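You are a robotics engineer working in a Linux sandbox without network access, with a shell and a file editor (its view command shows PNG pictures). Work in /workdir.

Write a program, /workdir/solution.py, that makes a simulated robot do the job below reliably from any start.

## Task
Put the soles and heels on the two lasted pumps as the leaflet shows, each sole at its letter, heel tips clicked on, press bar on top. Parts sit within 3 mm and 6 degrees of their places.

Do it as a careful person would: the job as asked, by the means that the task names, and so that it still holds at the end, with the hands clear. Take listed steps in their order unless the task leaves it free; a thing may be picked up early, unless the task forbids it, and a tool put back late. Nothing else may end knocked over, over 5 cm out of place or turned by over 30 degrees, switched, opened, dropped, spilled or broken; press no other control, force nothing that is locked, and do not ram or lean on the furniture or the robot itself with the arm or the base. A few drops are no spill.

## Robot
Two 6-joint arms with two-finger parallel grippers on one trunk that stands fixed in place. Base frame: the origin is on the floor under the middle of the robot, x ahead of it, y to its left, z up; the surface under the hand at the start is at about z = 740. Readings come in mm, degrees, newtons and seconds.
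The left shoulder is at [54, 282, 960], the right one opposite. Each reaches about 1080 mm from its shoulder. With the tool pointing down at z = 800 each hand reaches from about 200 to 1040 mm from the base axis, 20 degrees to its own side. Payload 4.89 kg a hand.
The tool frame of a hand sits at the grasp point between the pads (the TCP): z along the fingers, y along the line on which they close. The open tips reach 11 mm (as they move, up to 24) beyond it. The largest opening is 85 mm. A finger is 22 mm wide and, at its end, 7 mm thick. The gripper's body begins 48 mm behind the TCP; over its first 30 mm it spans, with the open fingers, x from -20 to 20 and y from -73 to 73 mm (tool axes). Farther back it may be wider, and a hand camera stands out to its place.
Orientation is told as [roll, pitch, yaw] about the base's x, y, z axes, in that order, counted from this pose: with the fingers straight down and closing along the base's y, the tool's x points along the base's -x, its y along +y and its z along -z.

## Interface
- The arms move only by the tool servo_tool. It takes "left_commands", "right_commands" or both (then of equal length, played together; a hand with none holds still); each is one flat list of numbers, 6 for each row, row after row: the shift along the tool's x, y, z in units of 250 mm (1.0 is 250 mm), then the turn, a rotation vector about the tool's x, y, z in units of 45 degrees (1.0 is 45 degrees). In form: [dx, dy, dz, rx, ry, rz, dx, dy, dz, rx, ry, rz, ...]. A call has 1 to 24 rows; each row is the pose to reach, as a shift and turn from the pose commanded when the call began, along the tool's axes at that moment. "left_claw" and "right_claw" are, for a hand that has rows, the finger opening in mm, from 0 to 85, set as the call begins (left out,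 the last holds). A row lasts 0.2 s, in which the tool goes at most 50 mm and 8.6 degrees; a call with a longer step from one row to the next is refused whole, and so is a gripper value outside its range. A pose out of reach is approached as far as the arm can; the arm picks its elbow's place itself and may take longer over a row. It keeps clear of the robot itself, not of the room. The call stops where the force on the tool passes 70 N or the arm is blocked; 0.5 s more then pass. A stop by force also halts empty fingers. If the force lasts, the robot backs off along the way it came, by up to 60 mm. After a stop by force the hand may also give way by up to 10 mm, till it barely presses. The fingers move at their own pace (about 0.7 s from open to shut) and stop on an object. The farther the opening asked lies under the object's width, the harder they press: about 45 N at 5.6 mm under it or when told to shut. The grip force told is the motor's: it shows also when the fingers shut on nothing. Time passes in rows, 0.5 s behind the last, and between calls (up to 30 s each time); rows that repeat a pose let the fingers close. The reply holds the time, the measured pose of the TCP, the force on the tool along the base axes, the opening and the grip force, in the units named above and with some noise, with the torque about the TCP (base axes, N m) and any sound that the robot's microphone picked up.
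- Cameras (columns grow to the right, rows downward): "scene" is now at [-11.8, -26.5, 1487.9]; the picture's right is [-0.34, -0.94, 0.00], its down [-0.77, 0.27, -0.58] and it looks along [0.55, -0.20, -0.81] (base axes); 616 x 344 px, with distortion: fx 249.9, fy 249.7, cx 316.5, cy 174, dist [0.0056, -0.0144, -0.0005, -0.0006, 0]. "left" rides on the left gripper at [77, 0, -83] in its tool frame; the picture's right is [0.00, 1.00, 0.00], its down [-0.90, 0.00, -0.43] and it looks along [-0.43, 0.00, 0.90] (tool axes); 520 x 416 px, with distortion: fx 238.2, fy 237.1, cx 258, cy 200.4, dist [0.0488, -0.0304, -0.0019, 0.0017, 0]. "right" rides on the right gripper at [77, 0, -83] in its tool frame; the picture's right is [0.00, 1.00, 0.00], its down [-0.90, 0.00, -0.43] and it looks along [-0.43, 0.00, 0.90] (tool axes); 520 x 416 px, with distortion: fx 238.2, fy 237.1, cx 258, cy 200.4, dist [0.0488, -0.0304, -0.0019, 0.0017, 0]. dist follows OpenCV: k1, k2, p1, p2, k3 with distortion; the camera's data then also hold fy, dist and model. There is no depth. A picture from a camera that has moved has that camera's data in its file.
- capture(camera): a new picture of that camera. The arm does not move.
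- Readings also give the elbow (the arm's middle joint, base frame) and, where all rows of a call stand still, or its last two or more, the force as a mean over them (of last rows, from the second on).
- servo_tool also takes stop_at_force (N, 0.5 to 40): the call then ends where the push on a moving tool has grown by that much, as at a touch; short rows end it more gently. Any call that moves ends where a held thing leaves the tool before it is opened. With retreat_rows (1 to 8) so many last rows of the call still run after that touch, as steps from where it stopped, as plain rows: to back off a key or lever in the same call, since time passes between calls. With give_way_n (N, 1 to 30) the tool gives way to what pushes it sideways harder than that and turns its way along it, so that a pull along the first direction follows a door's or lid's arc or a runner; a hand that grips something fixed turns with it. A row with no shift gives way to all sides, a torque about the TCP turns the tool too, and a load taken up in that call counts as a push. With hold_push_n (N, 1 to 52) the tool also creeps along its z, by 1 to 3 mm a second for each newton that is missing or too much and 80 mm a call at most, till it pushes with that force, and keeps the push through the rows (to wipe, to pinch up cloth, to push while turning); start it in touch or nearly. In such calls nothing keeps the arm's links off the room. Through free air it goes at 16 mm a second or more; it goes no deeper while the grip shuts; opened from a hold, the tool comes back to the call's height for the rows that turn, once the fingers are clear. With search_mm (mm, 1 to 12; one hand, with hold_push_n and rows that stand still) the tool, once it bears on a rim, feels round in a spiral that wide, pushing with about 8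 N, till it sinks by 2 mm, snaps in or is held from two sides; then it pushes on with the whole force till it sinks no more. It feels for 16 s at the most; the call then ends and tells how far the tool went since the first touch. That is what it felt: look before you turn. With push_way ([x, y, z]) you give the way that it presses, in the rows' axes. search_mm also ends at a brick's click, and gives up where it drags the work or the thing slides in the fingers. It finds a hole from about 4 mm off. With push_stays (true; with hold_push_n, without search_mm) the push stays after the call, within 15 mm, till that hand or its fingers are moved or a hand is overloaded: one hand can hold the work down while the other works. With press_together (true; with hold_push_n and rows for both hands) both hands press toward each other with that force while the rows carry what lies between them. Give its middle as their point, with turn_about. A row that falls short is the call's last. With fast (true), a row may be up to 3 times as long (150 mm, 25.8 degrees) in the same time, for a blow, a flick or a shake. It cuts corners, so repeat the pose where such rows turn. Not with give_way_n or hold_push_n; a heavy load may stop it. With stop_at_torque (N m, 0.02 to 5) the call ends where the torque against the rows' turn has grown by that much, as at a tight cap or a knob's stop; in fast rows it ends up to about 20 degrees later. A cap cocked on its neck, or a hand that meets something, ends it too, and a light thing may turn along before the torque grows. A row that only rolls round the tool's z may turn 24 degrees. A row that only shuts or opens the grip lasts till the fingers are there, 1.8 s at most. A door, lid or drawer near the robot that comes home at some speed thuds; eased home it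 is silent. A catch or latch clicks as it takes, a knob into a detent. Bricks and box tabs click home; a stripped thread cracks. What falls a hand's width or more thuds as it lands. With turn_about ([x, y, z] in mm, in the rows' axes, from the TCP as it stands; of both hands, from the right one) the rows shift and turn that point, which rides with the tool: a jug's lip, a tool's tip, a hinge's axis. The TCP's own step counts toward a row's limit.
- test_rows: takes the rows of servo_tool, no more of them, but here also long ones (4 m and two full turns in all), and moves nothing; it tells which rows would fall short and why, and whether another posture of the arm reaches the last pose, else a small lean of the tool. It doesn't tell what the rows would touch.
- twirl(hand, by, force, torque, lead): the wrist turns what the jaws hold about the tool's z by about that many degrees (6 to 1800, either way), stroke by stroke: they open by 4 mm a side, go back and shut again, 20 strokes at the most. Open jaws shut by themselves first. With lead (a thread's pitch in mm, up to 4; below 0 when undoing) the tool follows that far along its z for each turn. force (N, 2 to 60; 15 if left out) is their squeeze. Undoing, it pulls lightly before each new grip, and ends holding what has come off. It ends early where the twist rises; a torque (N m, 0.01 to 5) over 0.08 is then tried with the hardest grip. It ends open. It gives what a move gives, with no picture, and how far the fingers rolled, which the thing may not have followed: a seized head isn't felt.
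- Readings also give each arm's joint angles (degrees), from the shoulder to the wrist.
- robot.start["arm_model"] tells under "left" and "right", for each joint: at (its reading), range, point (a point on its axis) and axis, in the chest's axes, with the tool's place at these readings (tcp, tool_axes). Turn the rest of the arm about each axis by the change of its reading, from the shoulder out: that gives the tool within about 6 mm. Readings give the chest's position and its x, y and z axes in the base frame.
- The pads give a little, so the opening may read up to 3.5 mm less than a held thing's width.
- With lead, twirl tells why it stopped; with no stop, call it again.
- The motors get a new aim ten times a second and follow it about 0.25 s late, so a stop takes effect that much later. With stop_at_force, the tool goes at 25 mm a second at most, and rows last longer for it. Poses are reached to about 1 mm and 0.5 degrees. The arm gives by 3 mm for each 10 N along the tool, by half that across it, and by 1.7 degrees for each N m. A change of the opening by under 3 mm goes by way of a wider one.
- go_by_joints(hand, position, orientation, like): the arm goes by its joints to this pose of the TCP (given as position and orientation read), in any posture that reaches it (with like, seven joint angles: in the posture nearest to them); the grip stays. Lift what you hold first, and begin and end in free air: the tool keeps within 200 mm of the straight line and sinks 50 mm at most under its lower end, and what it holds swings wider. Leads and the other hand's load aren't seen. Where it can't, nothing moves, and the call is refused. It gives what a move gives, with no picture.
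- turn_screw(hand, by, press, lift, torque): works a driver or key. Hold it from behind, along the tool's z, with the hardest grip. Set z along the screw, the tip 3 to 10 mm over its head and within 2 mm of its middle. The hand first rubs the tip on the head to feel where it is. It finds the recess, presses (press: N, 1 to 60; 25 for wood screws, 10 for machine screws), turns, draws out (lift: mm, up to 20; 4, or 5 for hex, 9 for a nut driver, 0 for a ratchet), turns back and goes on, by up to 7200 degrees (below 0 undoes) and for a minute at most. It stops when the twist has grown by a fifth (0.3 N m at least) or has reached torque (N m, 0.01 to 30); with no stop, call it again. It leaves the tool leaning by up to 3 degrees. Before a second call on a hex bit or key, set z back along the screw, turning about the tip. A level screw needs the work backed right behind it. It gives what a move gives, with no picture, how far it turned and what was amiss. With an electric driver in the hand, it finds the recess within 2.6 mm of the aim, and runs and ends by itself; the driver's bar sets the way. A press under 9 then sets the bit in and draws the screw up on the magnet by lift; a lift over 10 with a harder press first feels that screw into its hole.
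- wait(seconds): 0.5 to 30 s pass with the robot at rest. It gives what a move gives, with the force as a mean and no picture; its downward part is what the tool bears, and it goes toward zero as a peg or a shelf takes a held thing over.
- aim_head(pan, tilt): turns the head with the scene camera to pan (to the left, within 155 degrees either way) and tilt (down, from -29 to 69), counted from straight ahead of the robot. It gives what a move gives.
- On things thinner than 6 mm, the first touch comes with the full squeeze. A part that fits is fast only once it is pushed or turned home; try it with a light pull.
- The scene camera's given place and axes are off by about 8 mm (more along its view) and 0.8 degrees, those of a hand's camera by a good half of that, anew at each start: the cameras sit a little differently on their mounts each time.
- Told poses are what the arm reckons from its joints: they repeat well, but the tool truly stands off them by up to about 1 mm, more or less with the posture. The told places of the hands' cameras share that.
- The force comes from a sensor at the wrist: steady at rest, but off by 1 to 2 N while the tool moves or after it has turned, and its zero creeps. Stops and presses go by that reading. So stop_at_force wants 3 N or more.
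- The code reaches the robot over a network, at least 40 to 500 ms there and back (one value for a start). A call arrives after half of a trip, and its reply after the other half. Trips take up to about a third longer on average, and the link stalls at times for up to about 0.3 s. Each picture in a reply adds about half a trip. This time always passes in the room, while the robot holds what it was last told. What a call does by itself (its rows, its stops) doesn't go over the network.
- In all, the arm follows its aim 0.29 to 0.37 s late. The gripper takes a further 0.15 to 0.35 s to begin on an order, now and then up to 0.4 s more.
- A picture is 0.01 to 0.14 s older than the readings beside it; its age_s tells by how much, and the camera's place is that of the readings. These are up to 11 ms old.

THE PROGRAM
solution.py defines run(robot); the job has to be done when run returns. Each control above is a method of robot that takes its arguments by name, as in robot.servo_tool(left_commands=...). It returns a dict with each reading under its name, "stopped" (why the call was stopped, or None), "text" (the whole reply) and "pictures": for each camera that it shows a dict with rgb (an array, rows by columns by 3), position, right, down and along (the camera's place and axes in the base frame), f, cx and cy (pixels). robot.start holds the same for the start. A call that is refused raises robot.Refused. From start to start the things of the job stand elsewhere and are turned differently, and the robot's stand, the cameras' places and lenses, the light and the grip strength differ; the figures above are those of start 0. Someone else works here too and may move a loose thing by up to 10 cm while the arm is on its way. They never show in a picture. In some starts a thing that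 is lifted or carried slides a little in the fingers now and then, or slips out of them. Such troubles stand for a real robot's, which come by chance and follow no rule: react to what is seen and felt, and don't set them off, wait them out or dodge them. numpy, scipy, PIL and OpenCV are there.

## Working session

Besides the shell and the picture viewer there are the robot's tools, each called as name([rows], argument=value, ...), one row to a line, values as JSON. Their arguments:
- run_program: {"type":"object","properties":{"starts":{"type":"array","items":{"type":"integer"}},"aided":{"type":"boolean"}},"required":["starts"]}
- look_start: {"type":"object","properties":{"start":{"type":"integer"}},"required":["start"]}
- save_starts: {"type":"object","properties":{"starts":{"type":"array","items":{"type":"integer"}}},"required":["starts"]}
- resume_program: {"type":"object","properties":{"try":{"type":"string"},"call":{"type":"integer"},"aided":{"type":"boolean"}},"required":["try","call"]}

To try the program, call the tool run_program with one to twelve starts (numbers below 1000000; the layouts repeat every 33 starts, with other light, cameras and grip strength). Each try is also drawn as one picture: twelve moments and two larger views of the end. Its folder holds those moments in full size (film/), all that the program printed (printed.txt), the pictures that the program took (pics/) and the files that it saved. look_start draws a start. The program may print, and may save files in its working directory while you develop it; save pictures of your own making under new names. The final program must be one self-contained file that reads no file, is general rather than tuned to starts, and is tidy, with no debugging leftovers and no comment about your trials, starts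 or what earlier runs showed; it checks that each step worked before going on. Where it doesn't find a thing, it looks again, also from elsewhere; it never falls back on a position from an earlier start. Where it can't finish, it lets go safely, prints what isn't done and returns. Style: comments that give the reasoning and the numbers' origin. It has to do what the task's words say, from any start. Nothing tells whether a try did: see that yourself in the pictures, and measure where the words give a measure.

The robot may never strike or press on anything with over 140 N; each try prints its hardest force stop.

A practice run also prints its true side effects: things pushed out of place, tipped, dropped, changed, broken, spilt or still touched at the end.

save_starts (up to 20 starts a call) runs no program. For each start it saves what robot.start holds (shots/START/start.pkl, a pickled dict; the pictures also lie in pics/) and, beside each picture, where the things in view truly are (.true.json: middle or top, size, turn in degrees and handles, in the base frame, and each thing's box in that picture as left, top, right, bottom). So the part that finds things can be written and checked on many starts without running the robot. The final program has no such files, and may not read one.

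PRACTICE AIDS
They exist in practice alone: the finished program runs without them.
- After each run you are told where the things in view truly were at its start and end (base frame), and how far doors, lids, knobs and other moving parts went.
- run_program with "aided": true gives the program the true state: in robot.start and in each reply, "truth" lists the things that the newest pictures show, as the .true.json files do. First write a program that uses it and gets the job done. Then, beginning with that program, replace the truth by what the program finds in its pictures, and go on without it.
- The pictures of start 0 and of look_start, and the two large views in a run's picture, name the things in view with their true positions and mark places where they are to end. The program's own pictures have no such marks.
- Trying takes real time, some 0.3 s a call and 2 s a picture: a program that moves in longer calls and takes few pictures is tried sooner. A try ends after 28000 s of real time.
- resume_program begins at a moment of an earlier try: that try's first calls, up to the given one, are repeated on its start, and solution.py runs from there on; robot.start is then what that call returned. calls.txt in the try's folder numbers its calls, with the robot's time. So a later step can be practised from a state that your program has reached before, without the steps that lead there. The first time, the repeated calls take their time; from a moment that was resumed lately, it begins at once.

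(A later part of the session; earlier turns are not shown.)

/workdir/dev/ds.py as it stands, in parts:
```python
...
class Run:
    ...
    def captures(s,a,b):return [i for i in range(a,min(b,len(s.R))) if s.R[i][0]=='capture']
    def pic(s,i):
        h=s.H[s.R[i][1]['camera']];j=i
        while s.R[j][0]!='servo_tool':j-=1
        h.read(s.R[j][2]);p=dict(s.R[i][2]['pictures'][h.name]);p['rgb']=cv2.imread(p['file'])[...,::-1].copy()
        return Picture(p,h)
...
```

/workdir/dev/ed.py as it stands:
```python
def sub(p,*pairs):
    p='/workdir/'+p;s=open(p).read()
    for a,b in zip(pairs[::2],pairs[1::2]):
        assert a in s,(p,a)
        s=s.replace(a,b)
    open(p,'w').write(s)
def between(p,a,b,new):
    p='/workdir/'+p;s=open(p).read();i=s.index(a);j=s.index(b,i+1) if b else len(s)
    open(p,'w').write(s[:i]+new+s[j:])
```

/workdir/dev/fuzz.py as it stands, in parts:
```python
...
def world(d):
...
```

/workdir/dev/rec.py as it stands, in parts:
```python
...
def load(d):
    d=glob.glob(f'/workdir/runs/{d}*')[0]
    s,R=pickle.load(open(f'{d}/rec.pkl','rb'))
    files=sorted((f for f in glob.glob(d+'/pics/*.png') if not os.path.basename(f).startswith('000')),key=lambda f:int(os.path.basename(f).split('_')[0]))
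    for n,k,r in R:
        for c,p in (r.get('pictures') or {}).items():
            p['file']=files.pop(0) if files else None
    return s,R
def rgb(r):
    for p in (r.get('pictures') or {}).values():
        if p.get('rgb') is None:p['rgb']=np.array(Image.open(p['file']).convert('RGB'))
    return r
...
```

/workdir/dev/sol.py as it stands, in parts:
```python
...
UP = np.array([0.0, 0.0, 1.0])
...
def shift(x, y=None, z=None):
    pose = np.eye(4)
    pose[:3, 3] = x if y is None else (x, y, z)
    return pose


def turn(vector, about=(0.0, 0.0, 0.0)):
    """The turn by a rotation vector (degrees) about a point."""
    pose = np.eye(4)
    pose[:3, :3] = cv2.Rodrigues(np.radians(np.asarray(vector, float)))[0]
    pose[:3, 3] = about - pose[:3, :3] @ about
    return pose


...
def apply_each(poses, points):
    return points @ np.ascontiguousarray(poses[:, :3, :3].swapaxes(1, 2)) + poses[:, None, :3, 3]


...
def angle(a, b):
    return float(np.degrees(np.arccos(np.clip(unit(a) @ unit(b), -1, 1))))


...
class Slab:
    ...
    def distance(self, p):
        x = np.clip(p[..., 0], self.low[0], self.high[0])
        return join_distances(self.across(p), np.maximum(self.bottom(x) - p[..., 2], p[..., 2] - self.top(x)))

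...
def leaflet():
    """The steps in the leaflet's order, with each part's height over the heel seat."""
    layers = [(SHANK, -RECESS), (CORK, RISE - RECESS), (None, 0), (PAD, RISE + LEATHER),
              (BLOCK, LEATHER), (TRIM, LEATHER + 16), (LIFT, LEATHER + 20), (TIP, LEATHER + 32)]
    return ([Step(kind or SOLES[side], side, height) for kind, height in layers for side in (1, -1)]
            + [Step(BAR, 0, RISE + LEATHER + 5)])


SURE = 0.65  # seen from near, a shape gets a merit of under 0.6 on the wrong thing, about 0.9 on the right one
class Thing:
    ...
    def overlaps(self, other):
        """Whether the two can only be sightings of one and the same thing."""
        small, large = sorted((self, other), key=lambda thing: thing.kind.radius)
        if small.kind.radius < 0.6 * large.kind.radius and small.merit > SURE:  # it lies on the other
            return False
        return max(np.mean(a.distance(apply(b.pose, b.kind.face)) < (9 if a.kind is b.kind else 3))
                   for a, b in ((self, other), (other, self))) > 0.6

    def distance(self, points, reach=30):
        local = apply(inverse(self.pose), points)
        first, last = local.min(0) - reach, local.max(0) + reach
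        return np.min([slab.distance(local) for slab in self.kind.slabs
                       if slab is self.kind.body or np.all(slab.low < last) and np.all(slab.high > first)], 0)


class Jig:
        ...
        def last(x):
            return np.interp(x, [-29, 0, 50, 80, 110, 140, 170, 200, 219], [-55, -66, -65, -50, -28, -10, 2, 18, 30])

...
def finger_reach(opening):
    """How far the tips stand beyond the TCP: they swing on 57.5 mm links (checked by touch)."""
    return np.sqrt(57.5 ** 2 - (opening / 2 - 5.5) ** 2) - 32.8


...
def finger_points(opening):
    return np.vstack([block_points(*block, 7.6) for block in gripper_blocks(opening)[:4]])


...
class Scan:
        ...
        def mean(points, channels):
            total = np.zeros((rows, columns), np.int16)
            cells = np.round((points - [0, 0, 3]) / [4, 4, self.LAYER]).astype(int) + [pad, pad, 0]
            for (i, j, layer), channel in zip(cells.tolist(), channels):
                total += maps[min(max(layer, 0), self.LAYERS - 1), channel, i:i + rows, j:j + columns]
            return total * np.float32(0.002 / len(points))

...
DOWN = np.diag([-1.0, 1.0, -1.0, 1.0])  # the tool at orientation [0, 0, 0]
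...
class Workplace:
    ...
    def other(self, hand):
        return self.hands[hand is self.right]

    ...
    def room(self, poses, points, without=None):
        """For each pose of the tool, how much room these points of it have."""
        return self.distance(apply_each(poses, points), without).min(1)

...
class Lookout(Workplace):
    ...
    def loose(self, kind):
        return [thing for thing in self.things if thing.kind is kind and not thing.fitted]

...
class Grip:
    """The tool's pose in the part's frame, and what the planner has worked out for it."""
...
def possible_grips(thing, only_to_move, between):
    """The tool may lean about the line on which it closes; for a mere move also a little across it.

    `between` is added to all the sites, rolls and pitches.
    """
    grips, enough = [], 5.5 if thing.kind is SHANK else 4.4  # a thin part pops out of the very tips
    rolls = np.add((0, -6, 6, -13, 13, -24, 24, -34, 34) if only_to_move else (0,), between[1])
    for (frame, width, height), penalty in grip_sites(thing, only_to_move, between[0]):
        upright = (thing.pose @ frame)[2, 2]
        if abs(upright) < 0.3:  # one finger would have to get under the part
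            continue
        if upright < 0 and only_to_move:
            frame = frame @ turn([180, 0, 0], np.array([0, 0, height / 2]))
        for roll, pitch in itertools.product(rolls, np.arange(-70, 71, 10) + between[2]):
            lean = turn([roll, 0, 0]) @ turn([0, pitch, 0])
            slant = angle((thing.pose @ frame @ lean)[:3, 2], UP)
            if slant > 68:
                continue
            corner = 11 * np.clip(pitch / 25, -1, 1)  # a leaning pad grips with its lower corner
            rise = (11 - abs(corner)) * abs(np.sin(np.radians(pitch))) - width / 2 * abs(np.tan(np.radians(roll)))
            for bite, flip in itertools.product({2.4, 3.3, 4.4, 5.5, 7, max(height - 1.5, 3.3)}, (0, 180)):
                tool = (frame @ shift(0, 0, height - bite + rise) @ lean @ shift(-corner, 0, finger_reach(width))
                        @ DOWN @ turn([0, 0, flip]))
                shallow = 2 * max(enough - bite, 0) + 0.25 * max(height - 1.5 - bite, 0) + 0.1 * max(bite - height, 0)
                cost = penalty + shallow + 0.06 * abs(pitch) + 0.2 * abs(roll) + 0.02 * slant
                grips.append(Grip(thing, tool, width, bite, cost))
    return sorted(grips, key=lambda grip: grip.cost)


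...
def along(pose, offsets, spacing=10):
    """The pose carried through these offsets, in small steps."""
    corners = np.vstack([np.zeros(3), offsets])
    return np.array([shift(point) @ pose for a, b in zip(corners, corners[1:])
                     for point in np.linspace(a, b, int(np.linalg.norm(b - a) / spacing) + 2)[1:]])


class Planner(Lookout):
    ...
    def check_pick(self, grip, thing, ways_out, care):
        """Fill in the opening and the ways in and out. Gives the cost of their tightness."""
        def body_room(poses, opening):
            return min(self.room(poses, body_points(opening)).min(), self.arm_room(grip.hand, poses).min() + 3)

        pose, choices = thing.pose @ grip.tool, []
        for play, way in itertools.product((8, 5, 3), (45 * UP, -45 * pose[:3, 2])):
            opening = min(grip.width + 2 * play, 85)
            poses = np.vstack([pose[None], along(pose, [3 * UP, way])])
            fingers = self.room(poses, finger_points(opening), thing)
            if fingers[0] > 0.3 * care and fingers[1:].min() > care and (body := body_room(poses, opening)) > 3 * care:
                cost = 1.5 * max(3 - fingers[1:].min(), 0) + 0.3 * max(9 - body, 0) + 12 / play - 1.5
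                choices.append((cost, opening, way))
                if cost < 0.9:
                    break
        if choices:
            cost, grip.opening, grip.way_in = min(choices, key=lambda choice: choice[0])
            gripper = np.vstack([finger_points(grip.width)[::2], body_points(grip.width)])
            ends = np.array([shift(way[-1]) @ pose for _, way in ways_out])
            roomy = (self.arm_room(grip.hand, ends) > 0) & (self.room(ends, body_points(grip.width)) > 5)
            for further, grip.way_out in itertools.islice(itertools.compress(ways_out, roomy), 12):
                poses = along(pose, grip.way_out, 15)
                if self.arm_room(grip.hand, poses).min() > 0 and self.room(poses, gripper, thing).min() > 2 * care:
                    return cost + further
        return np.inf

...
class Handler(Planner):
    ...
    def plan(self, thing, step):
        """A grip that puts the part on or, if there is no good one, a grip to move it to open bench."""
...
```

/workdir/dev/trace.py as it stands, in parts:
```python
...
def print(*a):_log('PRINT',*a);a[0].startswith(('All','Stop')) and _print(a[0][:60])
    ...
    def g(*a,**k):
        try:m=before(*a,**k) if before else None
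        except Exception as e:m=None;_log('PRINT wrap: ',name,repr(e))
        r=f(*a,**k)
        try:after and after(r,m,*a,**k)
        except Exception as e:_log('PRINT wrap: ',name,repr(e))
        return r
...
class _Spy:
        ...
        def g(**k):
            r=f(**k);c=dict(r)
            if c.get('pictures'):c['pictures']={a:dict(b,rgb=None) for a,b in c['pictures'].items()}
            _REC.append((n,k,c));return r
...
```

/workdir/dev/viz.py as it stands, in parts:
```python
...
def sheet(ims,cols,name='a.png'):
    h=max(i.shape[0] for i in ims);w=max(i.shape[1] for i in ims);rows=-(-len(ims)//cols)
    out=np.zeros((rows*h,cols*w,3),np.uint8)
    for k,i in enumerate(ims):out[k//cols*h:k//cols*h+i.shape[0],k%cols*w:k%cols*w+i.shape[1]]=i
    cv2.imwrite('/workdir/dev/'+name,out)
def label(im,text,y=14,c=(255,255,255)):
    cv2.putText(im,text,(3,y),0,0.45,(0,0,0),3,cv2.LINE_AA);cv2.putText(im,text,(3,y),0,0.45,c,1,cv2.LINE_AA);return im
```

```bash
cd /workdir && export OMP_NUM_THREADS=1; cp dev/sol.py dev/sol_old.py; cat > dev/h4.py <<'EOF'
"""Outcomes of rolled grips."""
import re,glob,sys,collections,numpy as np
C=collections.defaultdict(list)
for f in sorted(glob.glob('runs/02[2-9]_*/log.txt')+glob.glob('runs/03*/log.txt')):
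    cur=None
    for l in open(f):
        m=re.match(r'\d+  close . (\w+ \w+) ',l)
        if m:kind=m[1]
        m=re.match(r'(\d+)  pick . c\S+ tip\(.*?\) z\((.*?)\) x\((.*?)\) w(\d+)',l)
        if m:
            y=np.cross(*[np.array(m[i].split(),float) for i in(2,3)]);r=np.degrees(np.arcsin(min(abs(y[2]),1)))
            cur=(kind,int(round(r/6)*6),m[4]) if r>8 and int(m[4])>11 else None;continue
        if cur and('PRINT' in l or 'LAY_DOWN' in l):
            C[cur].append(f[14:17]+':'+('ok' if 'LAY' in l else 'met' if ' met ' in l else 'nc' if 'not close' in l else 'slip' if 'slipped' in l else '?'));cur=None
for k in sorted(C):print(k,*C[k])
EOF
python dev/h4.py; python - <<'EOF'
import sys;sys.path.insert(0,'dev')
from ed import *
between('src/i_grip.py','''            lean = turn([roll, 0, 0]) @ turn([0, pitch, 0])''','''                shallow = 2 *''','''            slant = angle((thing.pose @ frame @ turn([roll, 0, 0]) @ turn([0, pitch, 0]))[:3, 2], UP)
            if slant > 68:
                continue
            corner = 11 * np.clip(pitch / 25, -1, 1)  # a leaning pad grips with its lower corner
            sin, cos = abs(np.sin(np.radians(roll))), np.cos(np.radians(roll))
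            lower = min(width * sin / cos, height)  # by so much, one pad then meets the part below the other
            span = width * cos + lower * sin
            middle = frame @ shift(0, 0, height - lower / 2) @ turn([roll, 0, 0])
            rise = (11 - abs(corner)) * abs(np.sin(np.radians(pitch))) + (lower * cos - width * sin) / 2
            for bite, flip in itertools.product({2.4, 3.3, 4.4, 5.5, 7, max(height - 1.5, 3.3)}, (0, 180)):
                tool = (middle @ shift(0, 0, rise - bite * cos) @ turn([0, pitch, 0])
                        @ shift(-corner, 0, finger_reach(span)) @ DOWN @ turn([0, 0, flip]))
''')
sub('src/i_grip.py','grips.append(Grip(thing, tool, width, bite, cost))','grips.append(Grip(thing, tool, span, bite, cost))',
'''            fingers = self.room(poses, finger_points(opening), thing)
''','''            fingers = self.room(poses, finger_points(opening), thing)
            if thing.distance(apply_each(along(pose, [way], 3), finger_points(opening)).reshape(-1, 3)).min() < care:
                continue
''')
between('src/c_work.py','''        small, large = sorted((self, other)''','''        return max(np.mean(a.distance''','''        small, large = sorted((self, other), key=lambda thing: thing.kind.radius)
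        stacked = abs(self.centre[2] - other.centre[2]) > self.kind.centre[2] + other.kind.centre[2] - 2
        if (small.kind.radius < 0.6 * large.kind.radius and small.merit > SURE
                or stacked and self.kind is not other.kind and min(self.merit, other.merit) > SURE):
            return False  # one lies on the other
''')
EOF
./build.sh; awk 'length>120' src/*.py
cat > dev/fz4.py <<'EOF'
"""First plans for all parts of the natural layouts (rough poses from the logs), old against new."""
import sys;sys.path.insert(0,'dev')
if len(sys.argv)>1:import sol_old;sys.modules['sol']=sol_old
from fuzz import *
L={}
for d in sorted(glob.glob('runs/02[0-6]_*/log.txt')):L[int(re.search(r'start(\d+)',d)[1])%33]=d[:-8]
for n,d in sorted(L.items()):
    world(d)
    for s in leaflet():
        if not W.loose(s.kind):continue
        W.random=np.random.default_rng(0);t=max(W.loose(s.kind),key=lambda t:s.side*t.centre[1]);t0=time.process_time();g=W.plan(t,s)
        print(n,s.name,'|',g and '%.1f %s %s w%.0f/%.0f %s'%(g.cost,g.hand.name,g.goal is not None,g.width,g.opening,'up' if g.way_in[2]>44.99 else 'tool'),'| %.1f'%(time.process_time()-t0),flush=True)
        W.things.remove(t);x=Thing(s.kind,W.jig_pose@s.places[0]);x.fitted=True;W.things.append(x)
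EOF
(timeout 1700 python dev/fz4.py old > /tmp/a.txt 2>&1 &) ; (timeout 1700 python dev/fz4.py > /tmp/b.txt 2>&1 &) ; sleep 500; wc -l /tmp/a.txt /tmp/b.txt
```

```text
('heel block', 12, '55') 325:ok
('left outsole', 12, '73') 214:ok
('left outsole', 30, '43') 324:met 324:met 324:met 324:met 324:met 324:nc
('left outsole', 30, '54') 324:nc
('right outsole', 12, '42') 337:ok
('right outsole', 12, '43') 337:nc 337:nc
('right outsole', 18, '43') 337:nc
('right outsole', 30, '43') 333:nc
('right outsole', 36, '43') 333:met
('steel shank', 12, '14') 141:ok 155:ok 207:ok 330:ok 339:ok 339:ok 330:ok 339:ok
('steel shank', 24, '14') 142:nc 186:nc 208:nc
('steel shank', 36, '14') 336:nc 336:nc 336:nc
  542 /tmp/a.txt
  542 /tmp/b.txt
 1084 total
```

```bash
cd /workdir && python - <<'EOF'
A=[l.strip().split(' | ') for l in open('/tmp/a.txt')];B=[l.strip().split(' | ') for l in open('/tmp/b.txt')]
print(sum(float(a[2]) for a in A),sum(float(b[2]) for b in B))
for a,b in zip(A,B):
    if a[1]!=b[1] or a[1]=='None':print(a[0],'|',a[1],'->',b[1])
EOF
for r in 022_start142 026_start208 023_start186; do echo $r; grep -B7 -A6 -m1 'did not close on the steel' runs/$r/log.txt | grep -v 'stop_at_f=6  off' | cut -c1-170; done
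```

```text
196.5 210.0
10 steel shank on pump R | 7.4 right False w14/24 up -> 7.7 right False w14/30 up
12 steel shank on pump R | 17.2 right False w14/20 up -> 13.4 right False w13/19 tool
16 left outsole on pump L | 10.6 right False w73/85 up -> 12.4 right False w73/85 up
21 steel shank on pump R | 10.0 right False w14/24 up -> 13.6 right False w13/19 tool
23 steel shank on pump R | 12.1 right False w14/20 up -> 12.4 right False w14/20 up
32 steel shank on pump L | None -> None
022_start142
96  close r steel shank 0.97(612 -658 752)h166 t21 true(-0.9 -0.1 -0.1)y-0 t21
96  pick r c7.4 tip(-12.3 -0.3 -4.8) z(-0.17 0.40 -0.90) x(-1.0 -0.1 0.2) w14/24 drop None out(0 0 8)
97    play r 1 claw 24  off(0.1 0.1 -0.2) F(1.4 1.6 0.1) w 24.0 
103    play r 1 claw 4  off(0.0 0.0 0.0) F(0.0 -0.3 0.2) w 4.4 
104    play r 1 claw 24  off(0.0 0.0 0.0) F(-0.6 -0.4 -0.1) w 24.5 
105 PRINT steel shank on pump R: the fingers did not close on the steel shank as they should
111  close r steel shank 0.93(611 -673 747)h165 t94 true(-0.2 -0.5 0.4)y19 t90
111  pick r c9.0 tip(19.7 -3.1 -0.5) z(-0.36 0.86 0.37) x(-0.9 -0.3 -0.2) w2/18 drop None out(0 0 8)
112    play r 1 claw 18  off(0.0 0.0 0.0) F(5.1 5.0 1.0) w 18.0 
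118    play r 1 claw 0  off(0.0 0.0 0.1) F(-0.1 -0.6 0.1) w 2.4 
026_start208
102  close r steel shank 0.98(611 -658 752)h166 t21 
102  pick r c7.4 tip(-12.3 -0.3 -4.8) z(-0.17 0.40 -0.90) x(-1.0 -0.1 0.2) w14/24 drop None out(0 0 8)
103    play r 1 claw 24  off(0.0 0.1 -0.2) F(0.5 4.3 -3.3) w 24.5 
109    play r 1 claw 4  off(0.1 0.0 0.0) F(0.2 -0.5 -0.6) w 2.0 
110    play r 1 claw 24  off(0.0 0.0 -0.1) F(0.1 -0.1 -0.9) w 24.0 
111 PRINT steel shank on pump R: the fingers did not close on the steel shank as they should
117  close r steel shank 0.90(609 -669 748)h159 t95 
117  pick r c23.8 tip(99.6 0.4 28.0) z(-0.16 0.91 0.37) x(-0.9 0.0 -0.4) w2/18 drop None out(0 0 8)
118    play r 1 claw 18  off(0.0 0.0 -0.1) F(0.5 10.6 -7.0) w 18.4 
124    play r 1 claw 0  off(-0.2 0.0 0.2) F(0.0 -0.3 0.3) w 2.0 
023_start186
99  close r steel shank 0.95(489 -678 751)h-173 t21 
99  pick r c8.5 tip(0.3 -1.2 -3.1) z(0.34 0.38 -0.86) x(-0.9 0.1 -0.3) w14/30 drop None out(0 0 8)
100    play r 1 claw 30  off(0.0 -0.1 0.1) F(0.8 -1.5 1.2) w 30.0 
106    play r 1 claw 4  off(-0.1 0.1 -0.1) F(-0.5 0.4 0.0) w 4.3 
107    play r 1 claw 30  off(0.0 -0.1 0.0) F(-0.5 0.1 0.0) w 30.5 
108 PRINT steel shank on pump R: the fingers did not close on the steel shank as they should
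113  close r steel shank 0.92(491 -686 747)h177 t92 
113  pick r c9.4 tip(28.0 0.4 1.0) z(-0.02 0.91 0.41) x(-1.0 0.0 -0.0) w2/18 drop None out(19 8 8)
114    play r 1 claw 18  off(0.0 -0.1 0.0) F(-0.5 0.0 -0.2) w 18.5 
119    play r 1 claw 0  off(0.0 0.0 0.2) F(0.2 -0.4 0.6) w 3.1 
```

```bash
cd /workdir && python - <<'EOF'
import pickle,numpy as np
for d in('036_start333','036_start324','036_start337'):
    s,rec=pickle.load(open(f'runs/{d}/rec.pkl','rb'));last={}
    for i,(n,k,r) in enumerate(rec[:700]):
        for t in r.get('truth') or []:
            if t['name']=='heel tip':
                side=t['centre'][1]>-250;c=np.array(t['centre'])
                if side in last and np.abs(c-last[side][0]).max()>1.5:print(d,last[side][1],i,last[side][0],c)
                if side not in last or np.abs(c-last[side][0]).max()>1.5:last[side]=[c,i]
                last[side][1]=i
EOF
awk '$1>=150 && $1<=215' runs/036_start333/log.txt | grep -v 'sight' | cut -c1-150 | grep -A7 RAKE | head -30;  grep -A6 RAKE runs/036_start337/log.txt | cut -c1-150 | head -40
```

```text
036_start324 367 368 [774. 134. 758.] [773. 136. 758.]
036_start324 413 414 [773. 136. 758.] [773. 138. 758.]
036_start324 442 443 [773. 138. 758.] [773. 140. 758.]
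036_start324 465 466 [773. 140. 758.] [773. 142. 758.]
036_start324 486 487 [773. 142. 758.] [776. 147. 758.]
036_start337 431 432 [769.  97. 758.] [774. 100. 758.]
573  RAKE
574    play r 1 claw 0  off(0.2 0.5 -0.2) F(-1.6 -1.0 -3.6) w 0.0 
576    play r 10  stop_at_f=5 STOP stopped in row 10 (right hand): the force on the tool change off(0.4 -0.4 4.3) F(-0.5 -0.1 1.7) w 0.0 
577    play r 4  hold_push=6  off(0.3 0.0 -0.7) F(-1.5 -0.2 7.6) w 0.0 
578    play r 21  stop_at_f=9  off(-0.6 0.1 -2.1) F(0.3 0.2 -0.3) w 0.0 
579 PRINT right outsole on pump R: the right outsole couldn't be gripped where it lay, and has been slid out
584  close r right outsole 0.86(619 -423 757)h3 t17 true(0.7 -0.7 0.3)y2 t17
584  RAKE
584  pick r c6.6 tip(70.7 -2.3 7.5) z(0.20 0.26 -0.95) x(-1.0 0.0 -0.2) w43/59 drop None out(0 0 45)
585    play r 1 claw 59  off(0.9 -0.4 -0.1) F(-0.5 -0.7 -1.1) w 59.1 
588    play r 10  stop_at_f=6  off(0.0 0.4 0.5) F(0.4 -0.2 0.4) w 59.1 
589    play r 6  stop_at_f=6  off(-0.2 -0.3 -0.4) F(0.3 -0.3 -0.2) w 59.1 
590    play r 1 claw 33  off(1.1 -0.9 5.0) F(-1.5 -0.8 11.4) w 34.6 
591    play r 1 claw 59  off(-0.1 -0.6 1.4) F(0.0 0.0 -0.3) w 58.7 
--
597  RAKE
598    play r 1 claw 0  off(1.0 -0.4 0.0) F(-2.6 -1.5 -4.7) w 0.0 
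600    play r 10  stop_at_f=5 STOP stopped in row 10 (right hand): the force on the tool change off(-0.1 -0.3 4.1) F(-0.6 0.7 2.4) w 0.0 
601    play r 4  hold_push=6  off(0.0 0.0 -0.7) F(0.4 0.2 6.5) w 0.0 
602    play r 21  stop_at_f=9  off(0.1 0.1 -2.5) F(-0.1 -0.3 -0.2) w 0.0 
603 PRINT right outsole on pump R: the right outsole couldn't be gripped where it lay, and has been slid out
608  close r right outsole 0.85(622 -423 757)h3 t16 true(0.4 -0.6 -0.6)y2 t16
608  RAKE
609    play r 1 claw 0  off(0.0 -0.1 0.0) F(-0.5 -0.8 -0.7) w 0.0 
611    play r 10  stop_at_f=5 STOP stopped in row 10 (right hand): the force on the tool change off(0.2 -0.2 3.2) F(-0.2 0.6 1.4) w 0.0 
612    play r 4  hold_push=6  off(-0.3 -0.1 -0.7) F(1.3 -0.1 6.5) w 0.0 
613    play r 21  stop_at_f=9  off(0.0 0.0 -2.2) F(0.2 -0.1 -0.1) w 0.0 
614 PRINT right outsole on pump R: the right outsole couldn't be gripped where it lay, and has been slid out
619  close r right outsole 0.83(621 -423 756)h3 t16 true(0.6 -0.7 -0.4)y2 t16
619  RAKE
619  pick r c9.1 tip(84.3 -4.3 16.9) z(0.75 0.13 -0.65) x(-0.7 0.2 -0.7) w43/59 drop None out(0 0 45)
620    play r 1 claw 59  off(0.1 0.0 -0.1) F(-0.5 -0.8 -0.5) w 58.7 
623    play r 10  stop_at_f=6  off(0.1 -0.2 0.1) F(0.2 0.1 0.6) w 58.7 
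624    play r 6  stop_at_f=6  off(-0.3 -0.2 0.1) F(-0.4 0.3 0.0) w 58.7 
625    play r 1 claw 33  off(-0.5 -2.0 4.2) F(-2.4 -5.4 11.1) w 35.6 
626    play r 1 claw 59  off(-0.4 -1.3 2.0) F(-0.1 0.6 -0.7) w 58.4 
--
632  RAKE
633    play r 1 claw 0  off(-0.1 -0.1 0.1) F(-1.6 -1.1 -3.7) w 0.0 
635    play r 10  stop_at_f=5 STOP stopped in row 10 (right hand): the force on the tool change off(0.8 -0.7 4.2) F(-0.4 0.3 1.6) w 0.0 
```

```bash
cd /workdir && export OMP_NUM_THREADS=1; awk '$1>=425 && $1<=433' runs/036_start337/log.txt | cut -c1-160; echo; awk '$1>=505 && $1<=680' runs/036_start337/log.txt | grep 'pick\|claw 3[0-9]\|claw 6[34]\|close\|DROP\|LAY' | grep -v PRINT | cut -c1-150; cat > dev/z7.py <<'EOF'
import sys;sys.path.insert(0,'dev')
from ds import *
ims=[]
for d,rs in(('036_start337',((569,573),(586,588))),('036_start333',((372,376),(403,405),(415,419)))):
    R=Run(d)
    for a,b in rs:
        for i in R.captures(a,b)[-2 if a==569 else -1:]:ims.append(label(np.ascontiguousarray(R.pic(i).rgb[...,::-1]),d[-3:]+' '+str(i)))
sheet(ims,3)
EOF
timeout 550 python dev/z7.py
```

```text
426  close r left outsole 0.85(591 17 755)h114 t16 true(0.1 -0.4 -0.0)y2 t16
426  pick r c3.6 tip(45.4 -0.1 4.5) z(0.15 0.00 -0.99) x(-1.0 -0.0 -0.1) w45/61 drop 0.0 out(0 0 8)
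427    play r 1 claw 61  off(0.0 0.1 0.0) F(1.4 0.2 1.3) w 61.1 
430    play r 10  stop_at_f=6  off(0.4 0.0 0.4) F(0.3 -0.5 0.3) w 61.1 
431    play r 6  stop_at_f=6  off(0.1 -0.1 -0.4) F(0.2 0.2 0.0) w 61.1 
432    play r 1  stop_at_f=5  off(0.1 -0.1 0.9) F(0.2 0.0 -0.1) w 61.1 
433    play r 1 claw 35 STOP stopped in row 1 (right hand): the held thing left the tool; off(-0.3 0.0 1.6) F(-0.4 -0.1 0.3) w 32.3 

507    play r 1 claw 35  off(-0.1 0.0 0.0) F(0.2 0.2 0.2) w 45.9 
508  DROPTEST right outsole on pump R (598 -469 891)
512    play r 1 claw 35  off(0.0 0.1 -0.1) F(-0.1 0.0 -0.6) w 35.6 part(0.1 -0.7 91.1)(0.4 -0.1 -0.2)
513    play r 1 claw 35  off(0.0 0.0 0.0) F(0.1 0.0 -0.6) w 35.6 
531  close r right outsole 0.78(616 -423 757)h2 t18 true(0.3 -0.9 -0.1)y3 t18
531  pick r c11.2 tip(13.4 -0.7 4.8) z(0.64 0.08 -0.76) x(-0.8 0.1 -0.6) w54/70 drop None out(0 0 45)
545  close r right outsole 0.87(617 -423 756)h3 t17 true(0.5 -0.7 0.9)y2 t17
545  pick r c11.5 tip(10.4 -0.8 4.8) z(0.67 0.09 -0.74) x(0.7 -0.1 0.7) w54/70 drop None out(0 0 45)
559  close r right outsole 0.85(619 -423 756)h3 t17 true(0.3 -0.8 0.6)y2 t17
559  pick r c11.3 tip(80.5 -3.2 18.0) z(0.71 0.09 -0.70) x(-0.7 0.1 -0.7) w42/58 drop None out(0 0 45)
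566    play r 1 claw 32  off(0.6 -3.4 3.0) F(-0.2 -8.2 8.0) w 34.3 
573  close r right outsole 0.83(620 -424 756)h3 t17 true(0.5 -0.4 0.8)y2 t17
584  close r right outsole 0.86(619 -423 757)h3 t17 true(0.7 -0.7 0.3)y2 t17
584  pick r c6.6 tip(70.7 -2.3 7.5) z(0.20 0.26 -0.95) x(-1.0 0.0 -0.2) w43/59 drop None out(0 0 45)
590    play r 1 claw 33  off(1.1 -0.9 5.0) F(-1.5 -0.8 11.4) w 34.6 
597  close r right outsole 0.82(622 -424 756)h3 t16 true(0.2 -0.5 1.1)y2 t17
608  close r right outsole 0.85(622 -423 757)h3 t16 true(0.4 -0.6 -0.6)y2 t16
619  close r right outsole 0.83(621 -423 756)h3 t16 true(0.6 -0.7 -0.4)y2 t16
619  pick r c9.1 tip(84.3 -4.3 16.9) z(0.75 0.13 -0.65) x(-0.7 0.2 -0.7) w43/59 drop None out(0 0 45)
625    play r 1 claw 33  off(-0.5 -2.0 4.2) F(-2.4 -5.4 11.1) w 35.6 
632  close r right outsole 0.84(622 -423 756)h3 t16 true(0.5 -0.6 0.0)y2 t16
643  close r right outsole 0.88(622 -423 756)h3 t16 true(0.8 -0.7 0.1)y2 t16
643  pick r c10.4 tip(4.8 -0.7 3.0) z(0.65 0.08 -0.75) x(-0.8 0.1 -0.6) w54/70 drop None out(0 0 45)
656  close r right outsole 0.80(625 -423 756)h3 t15 true(0.8 -0.7 -0.2)y3 t16
656  pick r c12.7 tip(58.6 -0.8 6.8) z(0.09 0.20 -0.97) x(1.0 -0.0 0.1) w43/59 drop None out(0 0 45)
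663    play r 1 claw 33  off(0.7 -2.6 3.6) F(0.7 -6.6 8.6) w 35.3 
670  close r right outsole 0.87(625 -423 756)h3 t16 true(0.5 -0.6 -0.0)y2 t16
670  pick r c12.0 tip(5.0 -0.4 4.8) z(0.63 0.05 -0.77) x(0.8 -0.0 0.6) w54/70 drop None out(0 0 45)
```

View /workdir/dev/a.png

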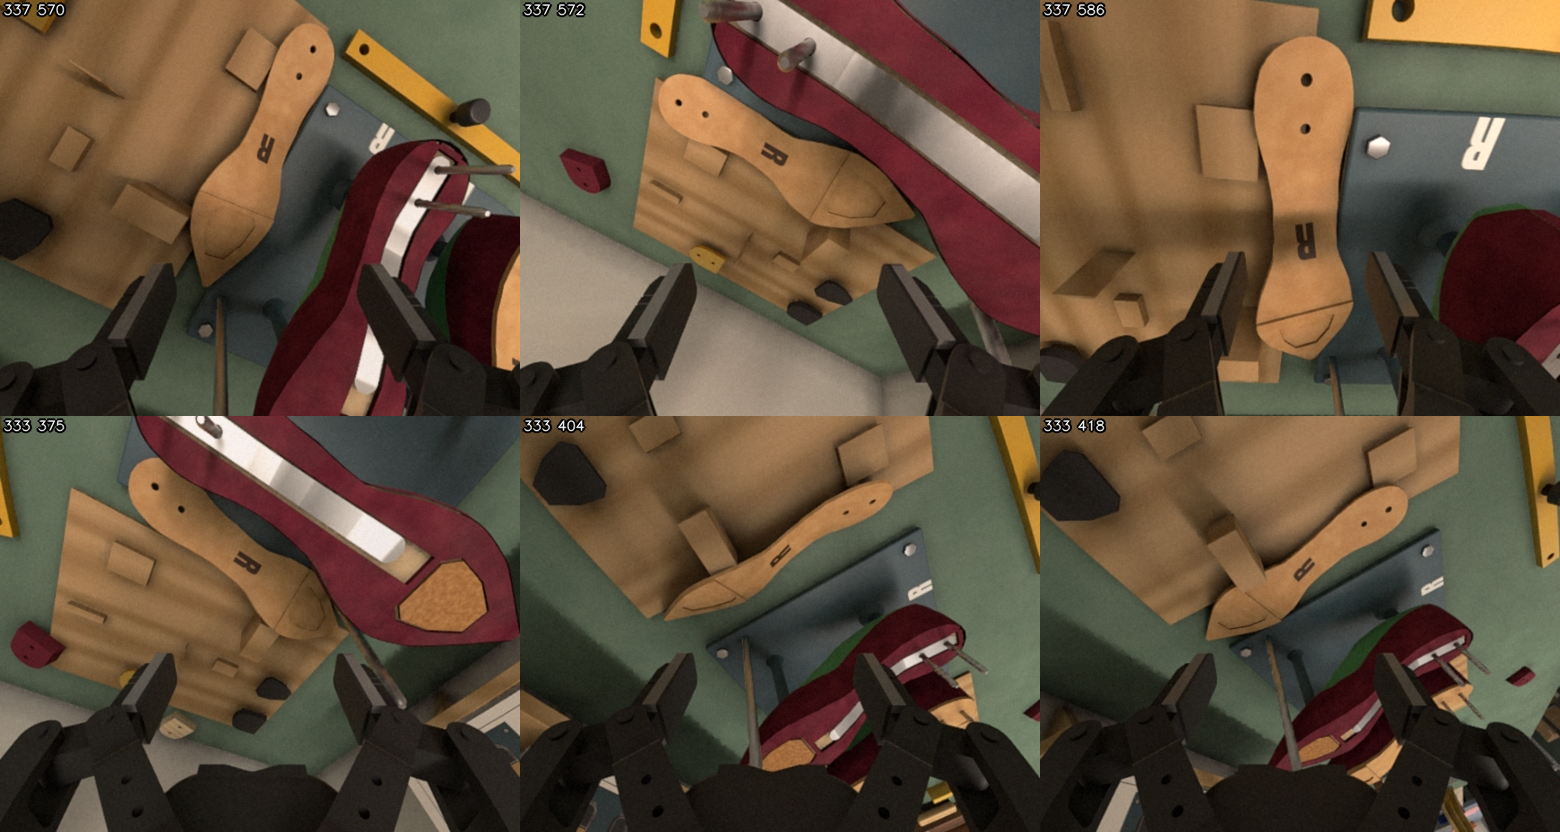

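```bash
cd /workdir; ls; wc -l src/*.py solution.py
```

```text
build.sh
dev
pics
runs
shots
solution.py
src
start0
    89 src/a_base.py
    94 src/b_shapes.py
   253 src/c_work.py
   354 src/d_vision.py
   180 src/e_scan.py
   131 src/f_arm.py
   177 src/g_world.py
   166 src/h_look.py
   304 src/i_grip.py
   174 src/j_handle.py
   249 src/k_job.py
  2171 solution.py
  4342 total
```

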